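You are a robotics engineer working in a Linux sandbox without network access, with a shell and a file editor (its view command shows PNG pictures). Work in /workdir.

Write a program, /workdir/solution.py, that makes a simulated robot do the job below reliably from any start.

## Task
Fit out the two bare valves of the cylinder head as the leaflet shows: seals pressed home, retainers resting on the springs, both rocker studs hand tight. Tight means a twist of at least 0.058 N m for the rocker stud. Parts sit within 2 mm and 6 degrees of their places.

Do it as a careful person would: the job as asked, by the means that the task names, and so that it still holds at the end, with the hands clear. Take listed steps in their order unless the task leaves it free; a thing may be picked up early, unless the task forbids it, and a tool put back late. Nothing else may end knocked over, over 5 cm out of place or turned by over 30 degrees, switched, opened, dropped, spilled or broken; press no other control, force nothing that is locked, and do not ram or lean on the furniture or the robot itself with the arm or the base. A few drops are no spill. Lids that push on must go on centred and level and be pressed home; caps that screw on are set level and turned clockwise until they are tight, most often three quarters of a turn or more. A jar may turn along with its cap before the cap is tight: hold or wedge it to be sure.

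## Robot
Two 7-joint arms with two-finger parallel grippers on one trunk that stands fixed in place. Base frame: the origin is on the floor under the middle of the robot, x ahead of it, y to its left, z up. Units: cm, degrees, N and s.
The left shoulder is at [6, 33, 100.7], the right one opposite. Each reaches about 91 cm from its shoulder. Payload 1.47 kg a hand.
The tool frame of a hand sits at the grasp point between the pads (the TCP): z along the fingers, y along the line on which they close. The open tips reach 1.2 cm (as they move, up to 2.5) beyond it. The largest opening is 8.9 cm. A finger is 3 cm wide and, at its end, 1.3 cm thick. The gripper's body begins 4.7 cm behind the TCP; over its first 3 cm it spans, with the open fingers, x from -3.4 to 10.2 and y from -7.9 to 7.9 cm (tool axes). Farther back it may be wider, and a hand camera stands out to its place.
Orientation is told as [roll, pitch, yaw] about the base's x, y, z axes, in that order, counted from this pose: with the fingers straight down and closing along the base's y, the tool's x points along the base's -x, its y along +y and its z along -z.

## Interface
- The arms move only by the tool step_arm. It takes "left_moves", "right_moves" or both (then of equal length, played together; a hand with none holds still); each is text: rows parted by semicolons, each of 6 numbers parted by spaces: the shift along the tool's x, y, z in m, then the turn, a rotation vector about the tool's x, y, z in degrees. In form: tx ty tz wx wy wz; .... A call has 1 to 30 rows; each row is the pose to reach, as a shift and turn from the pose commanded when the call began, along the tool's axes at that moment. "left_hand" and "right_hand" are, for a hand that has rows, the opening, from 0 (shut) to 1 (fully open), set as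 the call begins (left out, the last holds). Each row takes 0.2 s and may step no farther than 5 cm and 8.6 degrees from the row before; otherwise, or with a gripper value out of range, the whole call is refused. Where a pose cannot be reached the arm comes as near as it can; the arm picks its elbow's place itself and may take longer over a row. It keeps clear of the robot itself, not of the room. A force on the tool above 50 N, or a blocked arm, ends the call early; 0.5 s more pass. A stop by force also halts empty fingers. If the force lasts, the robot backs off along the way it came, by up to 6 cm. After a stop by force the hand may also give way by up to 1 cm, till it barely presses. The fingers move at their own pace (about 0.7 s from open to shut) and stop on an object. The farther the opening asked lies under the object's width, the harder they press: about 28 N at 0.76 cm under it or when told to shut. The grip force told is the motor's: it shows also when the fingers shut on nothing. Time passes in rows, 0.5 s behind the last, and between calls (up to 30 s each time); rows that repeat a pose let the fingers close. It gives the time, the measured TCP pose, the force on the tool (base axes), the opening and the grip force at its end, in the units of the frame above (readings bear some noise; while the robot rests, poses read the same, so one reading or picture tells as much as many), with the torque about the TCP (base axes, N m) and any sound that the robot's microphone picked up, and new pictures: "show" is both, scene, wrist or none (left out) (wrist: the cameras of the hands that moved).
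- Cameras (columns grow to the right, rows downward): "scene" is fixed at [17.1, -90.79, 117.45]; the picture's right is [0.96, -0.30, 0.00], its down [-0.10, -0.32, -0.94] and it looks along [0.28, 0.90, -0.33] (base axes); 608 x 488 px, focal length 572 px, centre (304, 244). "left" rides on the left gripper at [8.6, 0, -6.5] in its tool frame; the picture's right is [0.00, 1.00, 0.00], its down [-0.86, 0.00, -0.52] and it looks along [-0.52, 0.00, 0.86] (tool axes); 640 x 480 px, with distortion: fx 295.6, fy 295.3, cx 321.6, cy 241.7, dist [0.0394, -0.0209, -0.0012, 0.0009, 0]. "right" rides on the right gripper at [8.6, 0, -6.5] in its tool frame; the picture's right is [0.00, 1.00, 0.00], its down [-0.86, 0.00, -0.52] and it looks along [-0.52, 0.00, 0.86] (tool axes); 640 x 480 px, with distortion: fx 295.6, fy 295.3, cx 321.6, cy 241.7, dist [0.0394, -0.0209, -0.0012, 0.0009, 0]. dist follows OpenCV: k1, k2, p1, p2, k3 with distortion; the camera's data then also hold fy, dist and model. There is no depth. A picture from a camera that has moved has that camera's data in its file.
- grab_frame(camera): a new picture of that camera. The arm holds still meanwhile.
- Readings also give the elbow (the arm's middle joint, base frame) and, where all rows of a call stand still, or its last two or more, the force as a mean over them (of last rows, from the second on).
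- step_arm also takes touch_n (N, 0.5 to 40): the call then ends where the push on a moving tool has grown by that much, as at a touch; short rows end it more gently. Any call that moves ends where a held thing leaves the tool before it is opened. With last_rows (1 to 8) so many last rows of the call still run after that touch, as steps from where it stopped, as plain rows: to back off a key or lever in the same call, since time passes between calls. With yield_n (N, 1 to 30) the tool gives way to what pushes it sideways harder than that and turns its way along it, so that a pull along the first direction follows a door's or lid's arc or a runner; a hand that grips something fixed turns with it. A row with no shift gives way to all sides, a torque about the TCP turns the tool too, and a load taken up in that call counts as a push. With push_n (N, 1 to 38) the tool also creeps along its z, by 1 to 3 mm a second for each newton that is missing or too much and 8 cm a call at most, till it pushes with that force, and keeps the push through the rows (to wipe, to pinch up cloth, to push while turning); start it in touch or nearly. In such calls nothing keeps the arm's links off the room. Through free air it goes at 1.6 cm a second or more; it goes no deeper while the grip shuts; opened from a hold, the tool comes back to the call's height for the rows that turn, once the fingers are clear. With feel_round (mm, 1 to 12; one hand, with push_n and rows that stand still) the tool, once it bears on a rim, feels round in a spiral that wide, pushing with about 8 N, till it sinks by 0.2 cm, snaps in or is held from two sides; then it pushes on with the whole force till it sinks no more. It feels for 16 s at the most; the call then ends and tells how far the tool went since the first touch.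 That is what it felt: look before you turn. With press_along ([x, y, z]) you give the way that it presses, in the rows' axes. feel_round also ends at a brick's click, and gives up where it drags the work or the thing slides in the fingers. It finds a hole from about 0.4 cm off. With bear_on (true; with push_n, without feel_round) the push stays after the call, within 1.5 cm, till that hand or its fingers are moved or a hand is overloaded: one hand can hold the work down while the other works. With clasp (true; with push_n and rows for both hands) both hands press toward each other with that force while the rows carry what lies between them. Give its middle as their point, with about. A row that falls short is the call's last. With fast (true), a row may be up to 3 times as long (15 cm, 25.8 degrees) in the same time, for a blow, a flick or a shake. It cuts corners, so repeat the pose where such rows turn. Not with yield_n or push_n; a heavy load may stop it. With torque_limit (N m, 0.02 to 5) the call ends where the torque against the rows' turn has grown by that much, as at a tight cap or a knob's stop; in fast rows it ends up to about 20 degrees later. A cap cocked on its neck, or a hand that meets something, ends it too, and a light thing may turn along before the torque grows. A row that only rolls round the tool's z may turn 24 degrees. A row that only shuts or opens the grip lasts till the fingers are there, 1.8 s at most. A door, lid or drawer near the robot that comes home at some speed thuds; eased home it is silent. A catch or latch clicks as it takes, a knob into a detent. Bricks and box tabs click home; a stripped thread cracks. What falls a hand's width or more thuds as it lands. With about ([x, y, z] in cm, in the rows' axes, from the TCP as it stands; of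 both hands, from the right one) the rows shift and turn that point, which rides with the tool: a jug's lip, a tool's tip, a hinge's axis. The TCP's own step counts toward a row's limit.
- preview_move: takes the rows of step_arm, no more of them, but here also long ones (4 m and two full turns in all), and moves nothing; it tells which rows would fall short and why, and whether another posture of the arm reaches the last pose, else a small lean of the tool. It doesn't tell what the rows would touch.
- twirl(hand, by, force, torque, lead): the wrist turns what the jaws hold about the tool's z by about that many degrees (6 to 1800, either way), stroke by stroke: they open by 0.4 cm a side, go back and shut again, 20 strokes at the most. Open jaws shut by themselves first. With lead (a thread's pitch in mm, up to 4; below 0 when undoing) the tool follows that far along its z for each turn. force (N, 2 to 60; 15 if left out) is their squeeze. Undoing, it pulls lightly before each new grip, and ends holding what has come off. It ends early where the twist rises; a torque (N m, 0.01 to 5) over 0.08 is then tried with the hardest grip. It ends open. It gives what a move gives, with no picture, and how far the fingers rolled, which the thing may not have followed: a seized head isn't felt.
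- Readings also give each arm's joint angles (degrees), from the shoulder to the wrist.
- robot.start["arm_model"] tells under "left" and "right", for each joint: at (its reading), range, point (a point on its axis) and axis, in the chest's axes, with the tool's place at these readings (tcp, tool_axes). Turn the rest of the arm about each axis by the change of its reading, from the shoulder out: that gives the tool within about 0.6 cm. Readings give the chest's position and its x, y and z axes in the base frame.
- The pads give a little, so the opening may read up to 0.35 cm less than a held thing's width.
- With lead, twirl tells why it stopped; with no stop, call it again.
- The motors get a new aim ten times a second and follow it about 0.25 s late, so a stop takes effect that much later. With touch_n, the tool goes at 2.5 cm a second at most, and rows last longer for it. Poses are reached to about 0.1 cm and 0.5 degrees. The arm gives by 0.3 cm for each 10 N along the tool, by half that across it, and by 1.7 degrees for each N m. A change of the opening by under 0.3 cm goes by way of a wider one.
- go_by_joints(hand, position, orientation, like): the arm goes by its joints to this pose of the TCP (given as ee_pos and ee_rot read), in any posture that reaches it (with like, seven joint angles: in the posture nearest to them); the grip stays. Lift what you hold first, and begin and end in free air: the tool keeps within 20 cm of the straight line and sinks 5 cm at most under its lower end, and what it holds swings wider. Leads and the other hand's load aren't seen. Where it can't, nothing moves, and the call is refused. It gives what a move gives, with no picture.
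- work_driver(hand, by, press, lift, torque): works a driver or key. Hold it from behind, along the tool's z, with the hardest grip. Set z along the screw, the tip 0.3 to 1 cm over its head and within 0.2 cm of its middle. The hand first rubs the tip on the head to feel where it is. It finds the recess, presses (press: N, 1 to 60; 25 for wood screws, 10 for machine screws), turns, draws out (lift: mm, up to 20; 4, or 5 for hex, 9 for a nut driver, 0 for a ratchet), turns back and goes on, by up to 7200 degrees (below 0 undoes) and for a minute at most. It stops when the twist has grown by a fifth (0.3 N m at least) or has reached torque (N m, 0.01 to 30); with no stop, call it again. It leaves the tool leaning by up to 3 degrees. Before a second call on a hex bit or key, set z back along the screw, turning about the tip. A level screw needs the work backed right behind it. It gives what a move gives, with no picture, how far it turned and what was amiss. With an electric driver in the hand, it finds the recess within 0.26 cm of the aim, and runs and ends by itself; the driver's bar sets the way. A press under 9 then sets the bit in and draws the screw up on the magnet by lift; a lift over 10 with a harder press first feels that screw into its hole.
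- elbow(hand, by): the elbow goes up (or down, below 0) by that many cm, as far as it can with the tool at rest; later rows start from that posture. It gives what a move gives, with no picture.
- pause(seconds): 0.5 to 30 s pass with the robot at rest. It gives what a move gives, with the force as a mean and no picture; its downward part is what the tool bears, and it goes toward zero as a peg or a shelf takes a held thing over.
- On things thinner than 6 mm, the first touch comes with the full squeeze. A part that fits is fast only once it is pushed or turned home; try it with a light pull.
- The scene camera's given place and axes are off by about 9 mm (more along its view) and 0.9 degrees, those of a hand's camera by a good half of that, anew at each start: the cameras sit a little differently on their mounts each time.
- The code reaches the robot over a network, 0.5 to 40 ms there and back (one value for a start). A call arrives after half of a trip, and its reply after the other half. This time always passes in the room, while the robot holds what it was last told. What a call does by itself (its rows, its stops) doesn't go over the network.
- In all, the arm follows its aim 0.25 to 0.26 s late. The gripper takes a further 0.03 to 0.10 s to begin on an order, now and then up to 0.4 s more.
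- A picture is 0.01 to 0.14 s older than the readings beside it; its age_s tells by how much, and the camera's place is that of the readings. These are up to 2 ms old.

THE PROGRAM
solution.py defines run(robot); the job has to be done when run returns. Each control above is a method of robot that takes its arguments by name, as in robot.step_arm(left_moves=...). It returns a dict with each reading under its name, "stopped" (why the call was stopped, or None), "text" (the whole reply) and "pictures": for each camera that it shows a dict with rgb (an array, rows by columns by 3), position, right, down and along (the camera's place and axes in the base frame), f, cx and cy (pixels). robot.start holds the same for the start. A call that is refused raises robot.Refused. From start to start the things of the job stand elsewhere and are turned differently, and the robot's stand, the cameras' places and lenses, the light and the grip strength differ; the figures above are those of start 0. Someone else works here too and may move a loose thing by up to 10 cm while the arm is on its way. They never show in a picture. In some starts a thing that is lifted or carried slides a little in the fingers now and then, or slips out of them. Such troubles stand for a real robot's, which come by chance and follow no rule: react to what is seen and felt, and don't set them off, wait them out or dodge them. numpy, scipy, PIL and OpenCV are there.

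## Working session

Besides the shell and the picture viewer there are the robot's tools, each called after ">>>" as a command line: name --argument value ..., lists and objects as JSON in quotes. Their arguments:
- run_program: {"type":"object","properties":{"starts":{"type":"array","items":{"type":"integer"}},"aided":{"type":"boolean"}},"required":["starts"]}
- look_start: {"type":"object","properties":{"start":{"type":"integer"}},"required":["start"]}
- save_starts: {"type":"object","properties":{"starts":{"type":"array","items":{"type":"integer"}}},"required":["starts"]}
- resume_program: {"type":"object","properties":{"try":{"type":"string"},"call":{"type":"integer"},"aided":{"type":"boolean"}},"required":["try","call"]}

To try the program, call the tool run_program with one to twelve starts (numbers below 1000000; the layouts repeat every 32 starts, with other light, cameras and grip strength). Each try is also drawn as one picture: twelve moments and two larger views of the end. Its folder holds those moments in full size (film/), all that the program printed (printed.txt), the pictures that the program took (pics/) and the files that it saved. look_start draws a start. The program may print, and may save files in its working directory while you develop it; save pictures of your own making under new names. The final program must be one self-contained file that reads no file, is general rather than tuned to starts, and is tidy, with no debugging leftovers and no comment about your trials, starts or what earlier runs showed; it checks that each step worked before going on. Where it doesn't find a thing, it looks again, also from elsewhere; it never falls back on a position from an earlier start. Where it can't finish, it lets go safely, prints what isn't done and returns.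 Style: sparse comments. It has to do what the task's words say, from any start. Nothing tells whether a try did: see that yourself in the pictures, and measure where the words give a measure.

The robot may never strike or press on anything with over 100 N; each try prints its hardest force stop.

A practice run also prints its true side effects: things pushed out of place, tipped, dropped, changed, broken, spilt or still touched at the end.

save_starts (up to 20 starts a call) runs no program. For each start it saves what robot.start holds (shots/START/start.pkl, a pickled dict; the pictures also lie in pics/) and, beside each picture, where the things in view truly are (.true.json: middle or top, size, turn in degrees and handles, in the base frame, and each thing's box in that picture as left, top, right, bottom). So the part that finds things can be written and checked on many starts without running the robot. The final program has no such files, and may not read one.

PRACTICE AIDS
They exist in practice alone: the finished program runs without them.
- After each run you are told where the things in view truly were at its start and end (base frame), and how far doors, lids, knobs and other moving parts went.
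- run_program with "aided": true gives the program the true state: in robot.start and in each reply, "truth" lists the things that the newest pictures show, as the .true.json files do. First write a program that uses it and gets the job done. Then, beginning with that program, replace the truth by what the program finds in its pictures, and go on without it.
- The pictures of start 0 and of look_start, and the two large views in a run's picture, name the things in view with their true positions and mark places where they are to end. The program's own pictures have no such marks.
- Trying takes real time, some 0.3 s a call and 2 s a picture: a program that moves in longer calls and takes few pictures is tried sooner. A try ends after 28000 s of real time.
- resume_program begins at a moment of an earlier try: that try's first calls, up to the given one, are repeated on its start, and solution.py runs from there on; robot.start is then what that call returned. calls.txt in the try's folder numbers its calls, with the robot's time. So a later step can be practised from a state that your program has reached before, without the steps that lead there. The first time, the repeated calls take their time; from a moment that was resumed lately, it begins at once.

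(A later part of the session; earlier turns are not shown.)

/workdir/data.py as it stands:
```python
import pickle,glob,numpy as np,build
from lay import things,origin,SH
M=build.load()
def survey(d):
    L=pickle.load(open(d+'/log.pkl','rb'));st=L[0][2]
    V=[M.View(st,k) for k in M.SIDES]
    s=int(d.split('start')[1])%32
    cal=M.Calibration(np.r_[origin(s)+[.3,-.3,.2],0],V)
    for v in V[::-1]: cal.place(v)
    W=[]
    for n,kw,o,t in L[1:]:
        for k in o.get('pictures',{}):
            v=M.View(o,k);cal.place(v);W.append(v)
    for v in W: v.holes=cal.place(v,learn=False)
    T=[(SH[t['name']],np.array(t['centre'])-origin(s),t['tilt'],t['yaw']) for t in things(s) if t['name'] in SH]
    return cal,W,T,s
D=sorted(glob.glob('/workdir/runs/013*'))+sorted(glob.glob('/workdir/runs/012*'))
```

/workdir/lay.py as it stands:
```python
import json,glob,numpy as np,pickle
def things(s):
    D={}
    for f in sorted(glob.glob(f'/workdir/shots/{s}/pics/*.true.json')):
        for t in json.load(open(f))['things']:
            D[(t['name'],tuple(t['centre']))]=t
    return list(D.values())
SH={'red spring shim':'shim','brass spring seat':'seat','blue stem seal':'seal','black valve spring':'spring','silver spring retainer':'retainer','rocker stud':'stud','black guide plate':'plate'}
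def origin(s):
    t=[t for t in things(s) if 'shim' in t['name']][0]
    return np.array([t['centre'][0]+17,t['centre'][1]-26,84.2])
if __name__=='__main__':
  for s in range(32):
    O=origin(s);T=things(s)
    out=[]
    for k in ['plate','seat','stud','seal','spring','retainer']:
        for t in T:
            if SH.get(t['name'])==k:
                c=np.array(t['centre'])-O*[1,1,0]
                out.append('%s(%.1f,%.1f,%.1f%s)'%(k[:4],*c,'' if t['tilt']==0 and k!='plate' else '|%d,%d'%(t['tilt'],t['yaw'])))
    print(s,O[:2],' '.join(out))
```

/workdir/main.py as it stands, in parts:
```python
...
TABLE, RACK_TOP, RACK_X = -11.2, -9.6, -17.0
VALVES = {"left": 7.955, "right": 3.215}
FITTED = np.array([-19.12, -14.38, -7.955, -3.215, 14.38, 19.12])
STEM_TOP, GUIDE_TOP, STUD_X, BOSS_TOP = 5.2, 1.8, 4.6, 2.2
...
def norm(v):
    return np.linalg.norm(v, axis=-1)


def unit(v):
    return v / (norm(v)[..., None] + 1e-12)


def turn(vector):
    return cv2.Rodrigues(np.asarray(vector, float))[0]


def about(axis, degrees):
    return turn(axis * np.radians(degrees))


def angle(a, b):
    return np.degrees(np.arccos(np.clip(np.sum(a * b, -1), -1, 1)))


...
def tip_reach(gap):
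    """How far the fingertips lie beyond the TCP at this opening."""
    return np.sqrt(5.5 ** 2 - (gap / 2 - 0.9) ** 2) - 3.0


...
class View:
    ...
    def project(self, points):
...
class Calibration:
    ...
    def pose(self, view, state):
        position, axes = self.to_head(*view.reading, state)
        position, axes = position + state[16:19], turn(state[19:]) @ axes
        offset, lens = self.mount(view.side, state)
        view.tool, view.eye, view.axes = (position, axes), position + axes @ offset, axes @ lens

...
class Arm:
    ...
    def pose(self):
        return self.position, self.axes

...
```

View /workdir/v/a.png

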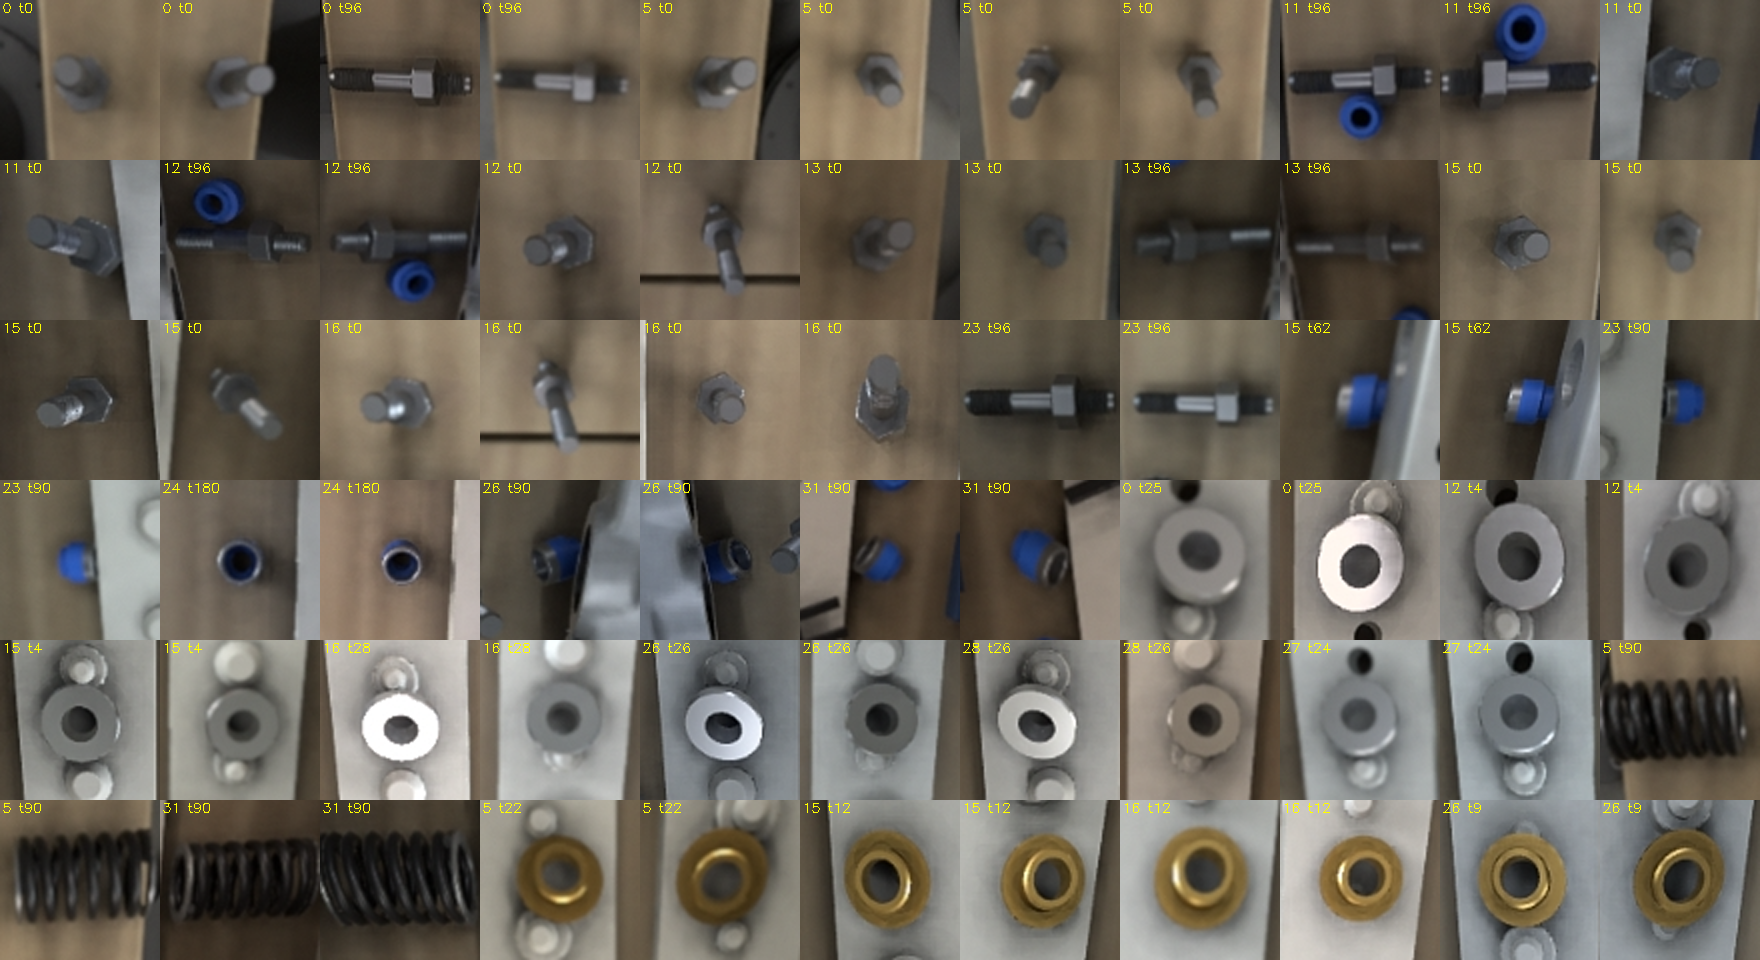

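```bash
cd /workdir; cat > src/c_shape.py <<'E'
# ---------------------------------------------------------------- shapes

def outside(*excess):
    """Signed distance to a solid, from how far a point exceeds it along each of its axes."""
    worst = excess[0]
    for other in excess[1:]:
        worst = np.maximum(worst, other)
    return np.sqrt(sum(np.maximum(e, 0) ** 2 for e in excess)) + np.minimum(worst, 0)


def beyond(value, low, high):
    return np.maximum(low - value, value - high)


def nearest(values, choices):
    """For each value, the index of the nearest of the rising choices."""
    choices = np.asarray(choices)
    return np.searchsorted((choices[1:] + choices[:-1]) / 2, values)


PEGS = [-9.5, -4.9, -0.15, 4.7, 9.2, 12.6, 16.6, 21.2, 26.0]
# Rows of upright cylinders: x, their y, radius, top.
POSTS = [(RACK_X, PEGS, [0.85, 0.85, 1, 1, 0.6, 0.6, 1.05, 1.05, 1.05], [-8.9] * 4 + [-9.2] * 2 + [-8.6] * 3),
         (RACK_X, PEGS[:2] + PEGS[6:], [0.45] * 2 + [0.6] * 3, [-8.4] * 2 + [-8.15] * 3),
         (0, FITTED, 1.6, 4.85), (STUD_X, FITTED, 0.5, 6.9),
         (0, sorted([*FITTED, *VALVES.values()]), 0.435, STEM_TOP), (0, sorted(VALVES.values()), 0.675, GUIDE_TOP)]


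def room_distance(points):
    """Distance to the table, the rack, the head and what stands round them."""
    x, y, z = np.moveaxis(points.astype(np.float32), -1, 0)
    ends = np.abs(y) - 25
    down, out = 0.4 * (x + 9.4) - 0.916 * (z + 4.2), -0.916 * (x + 9.4) - 0.4 * (z + 4.2)
    basin = outside(beyond(x, -4.6, 8.4), ends + 1, -z)
    solids = [
        z - TABLE, 18 - x, outside(y + 44, z - 6), outside(47 - y, z + 8),
        outside(np.abs(x - RACK_X) - 2.8, beyond(y, -27.6, 29), z - RACK_TOP),
        outside(np.abs(x - RACK_X) - 1.3, np.abs(y + 23.2) - 2, z + 8.4),
        np.maximum(outside(beyond(x, -5.7, 9.4), ends, z - 1.06), -basin),
        outside(np.maximum(out, 0.868 * (z + 4.2) - 0.496 * (x + 9.4)), x + 5, ends),
        outside(np.hypot(down - 2.5, np.abs(np.abs(y) - 11.2) - 9) - 2.2, beyond(out, -1, 0.7)),
        outside(beyond(x, -8.8, 0), np.abs(np.abs(y) - 18) - 2, z + 10.2),
        outside(beyond(x, 3.4, 5.8), np.abs(y - 5.585) - 3.7, z - BOSS_TOP),
        outside(beyond(x, 3.4, 7.9), np.abs(y - FITTED[nearest(y, FITTED)]) - 1.35, z - 3.45)]
    for row_x, row_y, radius, top in POSTS:
        k = nearest(y, row_y)
        row_y, radius, top = (np.broadcast_to(np.float32(v), len(row_y))[k] for v in (row_y, radius, top))
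        solids.append(outside(np.hypot(x - row_x, y - row_y) - radius, z - top))
    return np.min(solids, 0)


def ring(radius, height, count):
    """Points round the z axis, and the steps between them."""
    a = (np.arange(count) + 0.5) * 2 * np.pi / count
    return (np.c_[radius * np.cos(a), radius * np.sin(a), np.full(count, height)],
            np.c_[-np.sin(a), np.cos(a), np.zeros(count)] * 2 * np.pi * radius / count)


def line(start, end, spacing=0.3):
    start, end = np.array(start, float), np.array(end, float)
    count = int(np.ceil(norm(end - start) / spacing))
    step = (end - start) / count
    return start + (np.arange(count) + 0.5)[:, None] * step, np.tile(step, (count, 1))


def joined(pieces):
    return [np.concatenate(column) for column in zip(*pieces)]


class Round:
    """A part made of tubes (bore radius, outer radius, bottom, top) that stand on its origin."""

    round = True

    def __init__(self, name, colour, tubes, band, grips, plain=0.0):
        self.name, self.colour, self.tubes, self.grips = name, colour, tubes, grips
        _, radius, *self.band = tubes[band]
        self.width, self.height = 2 * radius, tubes[-1][3]
        self.radius = max(tube[1] for tube in tubes)
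        self.middle = Z * self.height / 2
        self.rims = joined(ring(r, z, int(12 + 16 * r)) for r, z in sorted(
            {(r, z) for tube in tubes for r in tube[:2] for z in tube[2:] if r}))
        faces, around = [], []
        for inner, outer, low, high in tubes:
            for z in line([low], [high], 0.5)[0][:, 0]:
                faces += [ring(outer, z, 14)[0]] * (high - low > 0.3)
                around.append(ring(outer + 0.3, z, 28)[0])
            faces += [ring((inner + outer) / 2, z, 14)[0] for z in (low, high)]
            around += [ring(outer - 0.2, z, 10)[0] for z in (low - 0.35, high + 0.35)]
        self.faces, self.around = np.concatenate(faces), np.concatenate(around)
        self.tones = np.where(self.faces[:, 2] < plain, -1.0, 1.0)

    def distance(self, points):
        r, z = np.hypot(points[..., 0], points[..., 1]), points[..., 2]
        return np.min([outside(beyond(r, inner or -9, outer), beyond(z, low, high))
                       for inner, outer, low, high in self.tubes], 0)

    def edges(self, eye):
        pieces = [self.rims]
        for _, outer, low, high in self.tubes:
            if high - low > 0.3 and norm(eye[:2]) > 1.2 * outer:
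                for side in (-1, 1):
                    a = np.arctan2(eye[1], eye[0]) + side * np.arccos(outer / norm(eye[:2]))
                    pieces.append(line(*[(outer * np.cos(a), outer * np.sin(a), z) for z in (low, high)], 0.2))
        return joined(pieces)


class Plate:
    """The guide plate; its origin lies under the middle of its two holes, its prongs point along x."""

    name, colour, round = "guide plate", "black", False
    width, height, radius, band, grips = 7.0, 1.2, 3.7, (0, 0.3), (0.02, -0.1)
    middle = np.array([0, 0, 0.3])
    PRONGS = (-3.0, -1.74, 1.74, 3.0)

    def __init__(self):
        pieces = [line((-1.1, -2.9, 0.3), (-1.1, 2.9, 0.3))]
        for side in (-1, 1):
            hole, steps = ring(0.62, 0.3, 20)
            pieces += [(hole + Y * 2.37 * side, steps), line((-0.5, 3.5 * side, 0.3), (0.5, 3.5 * side, 0.3), 0.15)]
        pieces += [line((1.6, y + side, 1.1), (3.3, y + side, 1.1)) for y in self.PRONGS for side in (-0.2, 0.2)]
        self.rims = joined(pieces)
        self.faces = np.concatenate([line((x, -1.5, 0.3), (x, 1.5, 0.3), 0.5)[0] for x in (-0.8, 0, 0.8)]
                                    + [line((-0.85, y, 0.3), (1, y, 0.3), 0.5)[0] for y in (-3.2, 3.2)]
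                                    + [line((1.5, y, 1.2), (3.2, y, 1.2), 0.4)[0] for y in self.PRONGS])
        self.around = np.concatenate([line((-1.5, -3, 0.3), (-1.5, 3, 0.3), 0.5)[0]]
                                     + [line((-1, y, 0.3), (1, y, 0.3), 0.5)[0] for y in (-3.9, 3.9)]
                                     + [line((2, y, 1.2), (3, y, 1.2), 0.5)[0] for y in (-2.37, -0.8, 0, 0.8, 2.37)])
        self.tones = np.ones(len(self.faces))

    def distance(self, points):
        x, y, z = np.moveaxis(points, -1, 0)
        base = outside(np.abs(x) - 1.1, np.abs(y) - 3.5, beyond(z, 0, 0.3))
        prongs = outside(beyond(x, 1.4, 3.3), np.abs(np.abs(np.abs(y) - 2.37) - 0.63) - 0.2, beyond(z, 0.9, 1.2))
        riser = outside(beyond(x, 1.1, 1.4), np.abs(y) - 3.2, beyond(z, 0, 1.2))
        return np.min([np.maximum(base, 0.62 - np.hypot(x, np.abs(y) - 2.37)), prongs, riser], 0)

    def edges(self, eye):
        return self.rims


# The grips are the heights on the part at which the fingers may end, the best first.
SHIM = Round("shim", "red", [(0.73, 1.65, 0, 0.15)], 0, (-0.4, -0.25))
SEAT = Round("seat", "brass", [(0.73, 1.65, 0, 0.17), (0.73, 1.05, 0.17, 0.8)], 1, (0.3, 0.4, 0.5))
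SEAL = Round("seal", "blue", [(0.68, 0.88, 0, 1.1), (0.44, 0.65, 1.1, 1.5)], 0, (0.25, 0.45, 0.65), plain=0.3)
SPRING = Round("spring", "black", [(1.15, 1.58, 0, 5.1)], 0, (3.6, 4.1, 3.0))
RETAINER = Round("retainer", "steel", [(0.52, 0.95, 0, 0.45), (0.7, 1.55, 0.45, 0.95)], 1, (0.42, 0.55))
STUD = Round("stud", "steel", [(0, 0.52, 0, 1.55), (0, 0.92, 1.55, 2.45), (0, 0.475, 2.45, 5.9)], 2, (4.0, 4.6, 3.3))
PLATE = Plate()


class Part:
    def __init__(self, shape, position, axes=np.eye(3)):
        self.shape, self.position, self.axes, self.score = shape, np.array(position, float), axes, 0.0

    @classmethod
    def around(cls, shape, middle, axes=np.eye(3)):
        return cls(shape, middle - axes @ shape.middle, axes)

    @property
    def middle(self):
        return self.place(self.shape.middle)

    @property
    def lean(self):
        return angle(self.axes[:, 2], Z)

    def place(self, points):
        return points @ self.axes.T + self.position

    def local(self, points):
        return (points - self.position) @ self.axes

    def distance(self, points):
        return self.shape.distance(self.local(points))


def clearance(points, parts=()):
    distance = room_distance(points)
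    for part in parts:
        near = norm(points - part.middle) < 6
        distance[near] = np.minimum(distance[near], part.distance(points[near]))
    return distance


E
cat > t3.py <<'E'
from data import *
import cv2
from main import *
G=np.array([(x,y,TABLE) for x in(-26.5,-25,-23.5,-22,-12.5,-11) for y in range(-36,37,2)],float)
K=np.array([(x,y,RACK_TOP) for x in(-19.2,-14.8) for y in range(-20,28,1)],float)
def col(v,P):
    p=v.project(P);ok=(p[:,0]>5)&(p[:,0]<635)&(p[:,1]>5)&(p[:,1]<300)
    if ok.sum()<(6 if len(P)>1 else 1): return None
    p=np.round(p[ok]).astype(int);l=np.log(cv2.GaussianBlur(v.rgb.astype('f4'),(0,0),.8)[p[:,1],p[:,0]]+12)
    return np.median(np.c_[l.mean(1),l[:,0]-l[:,2],l[:,0]-l[:,1]],0)
A={}
for d in D:
    cal,W,T,s=survey(d)
    for v in W:
        if v.eye[0]>-15: continue
        w,r=col(v,G),col(v,K)
        if w is None or r is None: continue
        A.setdefault('rack abs',[]).append(r);A.setdefault('wood abs',[]).append(w);A.setdefault('wood',[]).append(w-r)
        for k,c,tilt,yaw in T:
            off={'shim':[1.2,0,0],'seat':[1.35,0,-.25],'retainer':[1.1,0,.45],'plate':[-1.1,0,-.3],'seal':[.7,0,.2],'spring':[1.35,0,1]}.get(k,[0,0,0])
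            x=col(v,(c+off)[None])
            if x is not None and (tilt<15 or k=='stud'): A.setdefault(k,[]).append(x-r)
            if x is not None and k in('stud','spring'): A.setdefault(k+'-wood',[]).append(x-w)
for k,a in A.items(): print(k,len(a),*[np.round(np.percentile(np.array(a)[:,j],[2,10,50,90,98]),2) for j in range(3)])
E
python3 t3.py
```

```text
rack abs 99 [4.87 4.92 5.09 5.2  5.3 ] [-0.07 -0.04  0.05  0.13  0.15] [-0.05 -0.03  0.01  0.05  0.07]
wood abs 99 [4.44 4.55 4.73 4.84 5.01] [0.17 0.19 0.29 0.37 0.41] [0.05 0.07 0.11 0.15 0.17]
wood 99 [-0.5  -0.47 -0.36 -0.28 -0.22] [0.23 0.23 0.24 0.25 0.26] [0.09 0.09 0.1  0.1  0.11]
retainer 69 [-0.66 -0.5  -0.37 -0.17 -0.08] [-0.04 -0.03 -0.01  0.05  0.06] [-0.02 -0.02 -0.    0.01  0.02]
seal 66 [-1.58 -1.31 -0.85 -0.6  -0.49] [-1.34 -1.22 -1.09 -0.9  -0.73] [-0.6  -0.52 -0.45 -0.34 -0.25]
stud 67 [-1.07 -1.   -0.72 -0.14  0.  ] [-0.18 -0.1  -0.05  0.03  0.11] [-0.04 -0.02 -0.01  0.02  0.04]
stud-wood 67 [-0.74 -0.61 -0.33  0.22  0.35] [-0.42 -0.34 -0.29 -0.22 -0.15] [-0.15 -0.12 -0.11 -0.08 -0.06]
spring 60 [-1.8  -1.56 -0.67 -0.39 -0.28] [-0.1  -0.09 -0.06  0.04  0.05] [-0.03 -0.02 -0.01  0.02  0.03]
spring-wood 65 [-1.49 -1.24 -0.3  -0.02  0.1 ] [-0.34 -0.33 -0.3  -0.21 -0.19] [-0.13 -0.12 -0.11 -0.07 -0.07]
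plate 15 [-1.61 -1.58 -1.17 -1.   -0.96] [-0.09 -0.08 -0.07 -0.02 -0.02] [-0.02 -0.02 -0.01  0.01  0.01]
seat 58 [-0.87 -0.79 -0.65 -0.46 -0.44] [0.47 0.64 0.71 0.74 0.77] [0.14 0.17 0.19 0.21 0.21]
shim 28 [-0.71 -0.66 -0.61 -0.56 -0.5 ] [0.8  0.82 0.87 0.91 0.95] [0.79 0.8  0.84 0.89 0.91]
```

```bash
cd /workdir; cat > src/d_see.py <<'E'
# ---------------------------------------------------------------- finding parts

def ramp(value, low, high):
    return np.clip((value - low) / (high - low), 0, 1)


def sample(image, pixels):
    flat = pixels.astype(np.float32).reshape(-1, pixels.shape[-2], 2)
    return cv2.remap(image, flat, None, cv2.INTER_LINEAR).reshape(pixels.shape[:-1] + image.shape[2:])


def finger_points(gap, across=(-1.5, -0.75, 0, 0.75, 1.5), heights=(0, 0.5, 1, 1.5, 2.2, 3, 3.8, 4.6, 5.4, 6.2)):
    """Points on both fingers, in the tool's frame."""
    return np.array([(x, side * (gap / 2 + out * (0.63 + 0.45 * h)), tip_reach(gap) - h)
                     for side in (-1, 1) for x in across for h in heights for out in (0, 1)])


class Sight:
    """What a view shows of edges and of the parts' colours."""

    BLURS = (0, 1.2, 2.5)
    WOOD = np.array([(x, y, TABLE) for x in (-26, -24, -22, -11.5) for y in range(-36, 37, 3)], float)
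    RACK = np.array([(x, y, RACK_TOP) for x in (-19.2, -14.8) for y in range(-19, 29, 2)], float)
    DECK = np.array([(x, y, 0) for x in (-3.6, 2.5, 7.8) for y in range(-21, 22, 3)], float)

    def __init__(self, view):
        self.view = view
        self.free = np.ones(view.rgb.shape[:2], np.float32)
        corners = view.tool[0] + finger_points(view.gap, (-1.6, 1.6), (-0.1, 3, 6.2, 8)) @ view.tool[1].T
        for finger in np.split(view.project(corners), 2):
            cv2.fillConvexPoly(self.free, cv2.convexHull(np.int32(finger)), 0)
        self.free[[0, 1, -2, -1]] = self.free[:, [0, 1, -2, -1]] = 0
        red, green, blue = cv2.split(np.log(cv2.GaussianBlur(view.rgb.astype(np.float32), (0, 0), 0.7) + 12))
        light, warmth, redness = (red + green + blue) / 3, red - blue, red - green

        slopes = [cv2.Scharr(c, -1, 1, 0) / 32 + 1j * cv2.Scharr(c, -1, 0, 1) / 32
                  for c in (light, cv2.GaussianBlur(warmth, (0, 0), 0.5) * 1.3)]
        strength = np.sqrt(sum(np.abs(s) ** 2 for s in slopes)) + 1e-6
        field = sum(s * s for s in slopes) / strength / (cv2.dilate(strength, np.ones((5, 5))) + 0.025)
        self.edges = self.levels(np.dstack([field.real, field.imag]).astype(np.float32), 0.35)

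        wood, rack, deck = (view.project(p[self.shows(p + 0.1 * Z)]) for p in (self.WOOD, self.RACK, self.DECK))
        casts = [sample(warmth, p) - own for p, own in ((wood, 0.24), (rack, 0), (deck, -0.05)) if len(p)]
        warmth = cv2.GaussianBlur(warmth, (0, 0), 0.6) - (np.median(np.concatenate(casts)) if casts else 0)
        shade = (np.median(sample(light, rack)) if len(rack) > 7 else np.percentile(light, 90)) - light
        blue, red = ramp(-warmth, 0.25, 0.55), ramp(redness, 0.3, 0.5)
        steel = ramp(-warmth, -0.17, -0.07) * (1 - blue) * ramp(shade, 0.05, 0.3)
        self.colours = {name: self.levels(image.astype(np.float32)) for name, image in dict(
            blue=blue, red=red, brass=ramp(warmth, 0.33, 0.52) * (1 - red), steel=steel,
            black=(steel + ramp(shade, 0.8, 1.3) * (1 - blue)) / 2).items()}

    def levels(self, image, gain=0.0):
        return [cv2.GaussianBlur(image, (0, 0), blur) * (1 + gain * blur) if blur else image for blur in self.BLURS]

    def shows(self, points, parts=()):
        """Which points lie in the picture, hidden neither by a finger nor by the room or the parts."""
        view = self.view
        pixels = view.project(points)
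        shown = sample(self.free, pixels) > 0.5
        in_tool = (points - view.tool[0]) @ view.tool[1]
        shown |= (np.abs(in_tool[:, 1]) < view.gap / 2 + 0.1) & (np.abs(pixels - view.centre) < view.centre - 4).all(1)
        shown &= (points - view.eye) @ view.axes[:, 2] > 3
        steps = np.array([0.4, 0.8, 1.2, 1.7, 2.3, 3, 3.7, 4.5, 5.5, 6.5, 7.5, 9, 11, 14])[:, None, None]
        way = view.eye - points[shown]
        shown[shown] = (clearance(points[shown] + np.minimum(steps, 0.7 * norm(way)[:, None]) * unit(way), parts) > 0).all(0)
        return shown

    def model(self, part, others):
        """The part's visible edges and colour probes, with their pixels and how these follow its pose."""
        view, shape = self.view, part.shape
        eye = part.local(view.eye)

        def clear(points, steps):
            return (shape.distance(points + steps[:, None, None] * unit(eye - points)) > -0.012).all(0)

        ahead = np.r_[np.arange(0.06, 1, 0.1), np.arange(1.1, 4.6, 0.22)]
        edges, steps = shape.edges(eye)
        points = np.concatenate([edges, shape.faces, shape.around])
        kinds = np.repeat([0, 1, 2], [len(edges), len(shape.faces), len(shape.around)])
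        keep = clear(points, ahead)
        keep[kinds == 2] &= clear(shape.around, -ahead)
        whole = np.bincount(kinds[keep], minlength=3) + 1e-6
        keep[keep] = self.shows(part.place(points[keep]), others)
        share = np.bincount(kinds[keep], minlength=3) / whole
        if share[0] < 0.25:
            return None
        world, kinds = part.place(points[keep]), kinds[keep]
        pixels = view.project(world)
        moves = [*np.eye(3), *[np.cross(axis, world - part.middle) for axis in np.eye(3)]]
        slopes = np.stack([view.project(world + 0.01 * move) - pixels for move in moves]) / 0.01
        along = (view.project(part.place((edges + 0.01 * steps)[keep[:len(edges)]])) - pixels[kinds == 0]) @ [100, 100j]
        normals = -along ** 2 / (np.abs(along) + 1e-9)
        tones = np.r_[shape.tones[keep[len(edges):][:len(shape.faces)]] * share[1] / max((kinds == 1).sum(), 1),
                      np.full((kinds == 2).sum(), -share[2] / max((kinds == 2).sum(), 1))]
        length = np.abs(along).sum()
        return pixels, slopes, np.c_[normals.real, normals.imag], tones * length / share[0], length

    def rate(self, shape, model, changes, level):
        """Sums of the edges' and of the colour's support for each change of the pose."""
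        pixels, slopes, normals, tones, _ = model
        pixels = pixels + np.tensordot(changes, slopes, 1)
        edges = (sample(self.edges[level], pixels[:, :len(normals)]) * normals).sum((1, 2))
        colour = sample(self.colours[shape.colour][level], pixels[:, len(normals):]) @ tones if len(tones) else 0 * edges
        return np.array([edges, colour])


def fit(part, sights, play, others=(), basis=np.eye(3), colour=0.6, stages=4):
    """The pose near the part's that the sights support best.

    The play is how far it may shift (cm) and turn (degrees) along and about the axes of the basis.
    """
    play = np.array(play) * ([1] * 3 + [np.pi / 180] * 3)
    scale = np.kron(np.eye(2), basis.T) * play[:, None]
    random = np.random.default_rng(0)
    gone, spread = np.zeros(6), np.eye(6)
    part = Part(part.shape, part.position, part.axes)
    for stage in range(stages + 1):
        models = [(sight, model) for sight in sights if (model := sight.model(part, others))]
        if not models:
            return part
        length = sum(model[4] for _, model in models)

        def rate(changes, level):
            return sum(sight.rate(part.shape, model, changes @ scale, level) for sight, model in models) / length

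        if stage == stages:
            part.edge_score, part.colour_score = rate(np.zeros((1, 6)), 0)[:, 0]
            part.score = part.edge_score + colour * part.colour_score
            return part
        mean = np.zeros(6)
        for _ in range(3):
            tries = mean + random.standard_normal((160, 6)) @ np.linalg.cholesky(spread + 1e-5 * np.eye(6)).T
            blur = np.mean([np.tensordot((tries[:20] - mean) @ scale, m[1][:, ::5], 1).std() for _, m in models])
            edges, colours = rate(tries, 0 if stage == stages - 1 else np.searchsorted([1.2, 3], blur))
            best = tries[np.argsort(0.008 * ((tries + gone) ** 2).sum(1) - edges - colour * colours)[:16]]
            spread = 0.25 * spread + 0.75 * (best - mean).T @ (best - mean) / 16
            mean = best.mean(0)
        gone, change = gone + mean, mean @ scale
        part = Part.around(part.shape, part.middle + change[:3], turn(change[3:]) @ part.axes)


def ground(x, y):
    """The height of the table or the rack."""
    return np.where((np.abs(x - RACK_X) < 2.8) & (beyond(y, -27.6, 29) < 0), RACK_TOP, TABLE)


def lying(shape, heading):
    """The axes of a part on its side, and the height of its middle."""
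    lean, height = (96, 0.8) if shape is STUD else (90, shape.radius)
    return about(Z, heading) @ about(Y, lean), height


class Search:
    """Looks for parts on the table and the rack in several sights at once."""

    def __init__(self, sights):
        self.sights = sights
        self.x, self.y = np.meshgrid(np.arange(-30, 6, 0.25), np.arange(-44, 47, 0.25), indexing="ij")
        self.layers = {}

    def layer(self, height):
        """Points at a height over the ground, and the share that each sight has in each of them."""
        if height not in self.layers:
            points = np.dstack([self.x, self.y, ground(self.x, self.y) + height])
            coarse = points[::2, ::2]
            shown = np.array([sight.shows(coarse.reshape(-1, 3)).reshape(coarse.shape[:2]) for sight in self.sights])
            shown = shown.repeat(2, 1).repeat(2, 2) * np.array([(20 / norm(points - s.view.eye)) ** 2 for s in self.sights])
            self.layers[height] = [sight.view.project(points) for sight in self.sights], shown / (shown.sum(0) + 0.1)
        return self.layers[height]

    def peaks(self, shape, taken, count):
        """Likely places: more of the part's colour lies there than round them."""
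        votes = 0
        for height in (0.8, 1.4, 2.2)[:3 if shape.height > 2 else 2]:
            pixels, shares = self.layer(height)
            level = sum(sample(s.colours[shape.colour][0], p) * w for s, p, w in zip(self.sights, pixels, shares))
            size = 4 * min(shape.radius, 1.8)
            level = cv2.GaussianBlur(level, (0, 0), 0.55 * size) - cv2.GaussianBlur(level, (0, 0), 1.5 * size) * 0.9
            votes = np.maximum(votes, level * (shares.sum(0) > 0.3))
        for part in taken:
            points = np.dstack([self.x, self.y, np.full_like(self.x, part.middle[2])])
            votes[(part.distance(points) < 0.3) | (norm(points - part.middle) < 1.2)] = 0
        for _ in range(count):
            k = np.unravel_index(votes.argmax(), votes.shape)
            if votes[k] < 0.04:
                return
            yield self.x[k], self.y[k]
            votes[np.hypot(self.x - self.x[k], self.y - self.y[k]) < 1.2 + shape.radius] = 0

    def guesses(self, shape, x, y):
        """Ways in which the part may rest there, each with its play."""
        floor = float(ground(x, y))

        def at(height, axes=np.eye(3), shift=0):
            return Part.around(shape, np.array([x, y, floor + height]) + shift, axes)

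        if shape is PLATE:
            return [(at(1.5 if floor > TABLE else 0.3, about(Z, yaw)), (0.6, 0.6, 0.3, 3, 3, 14))
                    for yaw in range(0, 360, 30)]
        if shape.height < 1:
            return [(at(height), (0.35, 0.35, 0.3, 12, 12, 0)) for height in (0.6, 1.3)]
        guesses = [(at(shape.height / 2, about(X, flip)), (0.4, 0.4, 0.05, 1, 1, 0))
                   for flip in ((0, 180) if shape is SEAL else (0,))]
        for heading in range(0, 180 if shape is SPRING else 360, 30):
            axes, height = lying(shape, heading)
            guesses.append((at(height, axes, axes[:, 2] * (shape is STUD) * 0.6), (0.5, 0.5, 0.05, 1, 1, 14)))
        return guesses

    def find(self, shape, count, taken):
        found = []
        for x, y in self.peaks(shape, taken, count + 3):
            spot = np.array([x, y, TABLE + 2])
            sights = [s for s in self.sights if s.shows(spot + np.outer([-1, 0, 1], Z)).any()]
            sights = sorted(sights, key=lambda s: norm(s.view.eye - spot))[:5]
            tries = [(fit(guess, sights[:3], play, taken, stages=1), play) for guess, play in self.guesses(shape, x, y)]
            tries.sort(key=lambda t: -t[0].score)
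            best = max((fit(part, sights, np.multiply(play, 0.6), taken) for part, play in tries[:3]), key=lambda p: p.score)
            best.sights = sights
            found.append(best)
        return sorted(found, key=lambda p: -p.score)


E
cat > t4.py <<'E'
from data import *
from main import *
import sys,time
SHP=dict(shim=SHIM,seal=SEAL,seat=SEAT,plate=PLATE,spring=SPRING,retainer=RETAINER,stud=STUD)
for d in [D[int(k)] for k in sys.argv[1:]]:
    cal,W,T,s=survey(d);t0=time.time()
    S=Search([Sight(v) for v in W]);taken=[]
    print('layout',s,'%.1f'%(time.time()-t0))
    for k,sh in SHP.items():
        n=1 if k in('shim','plate') else 2;t0=time.time()
        F=S.find(sh,n,taken);out=[]
        for p in F:
            c=p.middle if sh.round else p.place(np.array([1.1,0,.6]))
            t=min([t for t in T if t[0]==k],key=lambda t:norm(t[1]-c));e=c-t[1]
            out.append('[%.2f e%.2f c%.2f %s]'%(p.score,getattr(p,'edge_score',0),getattr(p,'colour_score',0),'%.2f %.2f %.2f lean %d/%d'%(*e,p.lean,t[2]) if norm(e)<1.5 else 'X %d %d'%tuple(c[:2])))
        taken+=F[:n]
        print(' ',k,'%.1fs'%(time.time()-t0),*out)
E
python3 t4.py 0 2
```

```text
layout 0 13.3
  shim 2.3s [1.38 e0.75 c1.04 0.07 0.05 -0.09 lean 0/0]
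  seal 4.5s [0.84 e0.50 c0.57 0.04 -0.00 0.06 lean 0/0] [0.78 e0.48 c0.51 0.08 0.03 0.04 lean 0/0] [0.48 e0.16 c0.52 X -8 19] [0.45 e0.12 c0.54 X -7 16] [0.43 e0.23 c0.34 X -8 -19]
  seat 1.5s [1.16 e0.58 c0.97 0.06 0.05 -0.02 lean 1/0] [1.15 e0.56 c0.97 0.07 0.07 -0.12 lean 0/0] [1.13 e0.56 c0.95 0.04 -0.01 -0.10 lean 5/0] [0.11 e0.03 c0.14 X 5 -35] [0.11 e0.10 c0.02 X 3 -33]
  plate 3.2s [0.97 e0.65 c0.53 0.01 -0.01 -0.14 lean 1/0] [0.34 e0.15 c0.31 X -30 13] [0.32 e0.08 c0.40 X -25 -23] [0.26 e0.05 c0.36 X -21 25]
  spring 6.4s [0.93 e0.58 c0.58 0.03 0.00 0.05 lean 0/0] [0.82 e0.53 c0.49 0.08 0.05 0.02 lean 0/0] [0.34 e0.15 c0.32 X -17 -23] [0.32 e0.17 c0.25 X -16 -20] [0.31 e0.18 c0.22 X -29 13]
  retainer 2.2s [0.57 e0.24 c0.56 X -17 -24] [0.46 e0.16 c0.51 X -16 -19] [0.30 e0.11 c0.32 0.88 -0.03 -0.19 lean 4/25] [0.29 e0.09 c0.33 X -29 -40] [0.15 e0.06 c0.15 X -29 -1]
  stud 9.7s [0.73 e0.41 c0.55 0.06 0.01 0.04 lean 0/0] [0.63 e0.35 c0.46 0.13 -0.00 -0.06 lean 95/96] [0.35 e0.12 c0.39 X -14 -22] [0.29 e0.10 c0.32 X -17 -11] [0.29 e0.17 c0.20 X -15 18]
layout 11 6.9
  shim 1.6s [1.39 e0.76 c1.04 0.09 -0.04 0.01 lean 0/0] [1.20 e0.66 c0.91 0.13 -0.05 -0.04 lean 3/0]
  seal 3.4s [0.80 e0.43 c0.61 0.04 -0.03 0.07 lean 0/0] [0.80 e0.48 c0.53 -0.03 0.02 0.07 lean 0/0] [0.49 e0.21 c0.47 X -8 19] [0.45 e0.19 c0.43 X -8 -19] [0.39 e0.12 c0.45 X -7 16]
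  seat 1.3s [1.18 e0.61 c0.95 0.08 -0.02 0.05 lean 1/0] [1.14 e0.56 c0.97 0.06 -0.01 0.09 lean 2/0] [1.11 e0.52 c0.98 0.06 -0.07 0.09 lean 4/0]
  plate 2.7s [0.40 e0.21 c0.31 -0.50 1.27 -0.10 lean 0/0] [0.33 e0.17 c0.26 X -30 8] [0.27 e0.07 c0.33 X -26 -23] [0.26 e0.08 c0.30 X -26 -7]
  spring 4.4s [0.80 e0.55 c0.42 -0.00 0.05 0.04 lean 0/0] [0.79 e0.49 c0.50 0.07 0.05 0.04 lean 0/0] [0.34 e0.14 c0.33 X -16 -22] [0.28 e0.12 c0.27 X -16 -20] [0.21 e0.12 c0.16 X -29 29]
  retainer 1.5s [0.56 e0.15 c0.69 X -15 -24] [0.30 e0.08 c0.35 X -15 -19] [0.29 e0.06 c0.37 X -28 -40] [0.27 e0.08 c0.33 X -29 40] [0.27 e0.12 c0.24 0.17 1.18 0.10 lean 5/0]
  stud 8.5s [0.71 e0.33 c0.63 -0.05 0.11 0.06 lean 0/0] [0.56 e0.28 c0.47 0.15 -0.03 -0.06 lean 95/96] [0.42 e0.17 c0.42 X 5 31] [0.32 e0.15 c0.29 X -15 18] [0.27 e0.14 c0.21 X -15 23]
```

```bash
cd /workdir; python3 - <<'E'
import re
s=open('src/d_see.py').read()
s=s.replace("size = 4 * min(shape.radius, 1.8)","size = 4 * min(shape.radius, 3)")
s=s.replace("""            points = np.dstack([self.x, self.y, np.full_like(self.x, part.middle[2])])
            votes[(part.distance(points) < 0.3) | (norm(points - part.middle) < 1.2)] = 0
""","""            points = np.dstack([self.x, self.y, np.full_like(self.x, part.middle[2])])
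            votes[(part.distance(points) < 0.6 * shape.radius) | (norm(points - part.middle) < 1.2)] = 0
""")
s=s.replace("for x, y in self.peaks(shape, taken, count + 3):","for x, y in self.peaks(shape, taken, count + (8 if shape is RETAINER else 3)):")
s=s.replace("(0.6, 0.6, 0.3, 3, 3, 14)","(0.8, 0.8, 0.2, 2, 2, 14)")
open('src/d_see.py','w').write(s)
s=open('src/c_shape.py').read()
s=s.replace("middle = np.array([0, 0, 0.3])","middle = np.array([0.4, 0, 0.3])")
open('src/c_shape.py','w').write(s)
E
OMP_NUM_THREADS=1 OPENBLAS_NUM_THREADS=1 python3 -m cProfile -s tottime t4.py 2 | cut -c1-250 | head -32
```

```text
layout 11 3.4
  shim 1.9s [1.39 e0.76 c1.04 0.09 -0.04 0.01 lean 0/0] [1.20 e0.66 c0.91 0.13 -0.05 -0.04 lean 3/0]
  seal 5.8s [0.80 e0.43 c0.61 0.04 -0.03 0.07 lean 0/0] [0.80 e0.48 c0.53 -0.03 0.02 0.07 lean 0/0] [0.49 e0.21 c0.47 X -8 19] [0.45 e0.19 c0.43 X -8 -19] [0.39 e0.12 c0.45 X -7 16]
  seat 1.7s [1.18 e0.61 c0.95 0.08 -0.02 0.05 lean 1/0] [1.14 e0.56 c0.97 0.06 -0.01 0.09 lean 2/0] [1.11 e0.52 c0.98 0.06 -0.07 0.09 lean 4/0]
  plate 3.5s [0.82 e0.51 c0.52 -0.04 0.04 -0.14 lean 0/0] [0.34 e0.18 c0.27 X -30 11] [0.26 e0.07 c0.31 X -26 -23] [0.21 e0.10 c0.19 X -30 -8]
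  spring 5.7s [0.80 e0.55 c0.42 -0.00 0.05 0.04 lean 0/0] [0.79 e0.49 c0.50 0.07 0.05 0.04 lean 0/0] [0.23 e0.09 c0.22 X -29 7] [0.21 e0.12 c0.16 X -29 29] [0.21 e0.16 c0.09 X -22 10]
  retainer 4.4s [0.31 e0.16 c0.26 X 6 31] [0.31 e0.07 c0.39 X -12 -15] [0.29 e0.06 c0.37 X -28 -40] [0.27 e0.08 c0.33 X -29 40] [0.27 e0.12 c0.24 0.17 1.18 0.10 lean 5/0] [0.22 e0.11 c0.18 X -29 34] [0.22 e0.08 c0.23 X -29 14] [0.20 e0.09 c0.17 X -29
  stud 9.1s [0.56 e0.28 c0.47 0.15 -0.03 -0.06 lean 95/96] [0.37 e0.15 c0.36 X 5 -31] [0.32 e0.15 c0.29 X -15 18] [0.27 e0.14 c0.21 X -15 23] [0.26 e0.09 c0.29 X -14 -22]
         6305053 function calls (6284772 primitive calls) in 38.512 seconds

   Ordered by: internal time

   ncalls  tottime  percall  cumtime  percall filename:lineno(function)
   145023    3.463    0.000    3.463    0.000 {method 'reduce' of 'numpy.ufunc' objects}
    19545    2.285    0.000    2.285    0.000 {remap}
     3813    2.279    0.001    8.605    0.002 main.py:279(room_distance)
    35057    2.004    0.000    2.517    0.000 main.py:127(project)
       72    1.711    0.024    2.590    0.036 main.py:487(levels)
   111646    1.588    0.000    3.939    0.000 main.py:253(outside)
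     7748    1.562    0.000    5.414    0.001 main.py:533(rate)
   374034    1.532    0.000    1.532    0.000 main.py:258(<genexpr>)
   117514    1.370    0.000    1.370    0.000 main.py:261(beyond)
     3813    1.114    0.000   13.423    0.004 main.py:428(clearance)
    21841    1.019    0.000    4.107    0.000 main.py:343(distance)
      226    1.007    0.004    1.007    0.004 {GaussianBlur}
     3333    0.928    0.000   22.096    0.007 main.py:503(model)
   114740    0.921    0.000    8.162    0.000 {built-in method builtins.sum}
    14405    0.889    0.000    1.144    0.000 numeric.py:1002(tensordot)
    47086    0.783    0.000    0.783    0.000 {method 'astype' of 'numpy.ndarray' objects}
    27474    0.770    0.000    0.770    0.000 {method 'searchsorted' of 'numpy.ndarray' objects}
    58626    0.701    0.000    2.567    0.000 _linalg.py:2623(norm)
     3813    0.677    0.000   14.984    0.004 main.py:490(shows)
```

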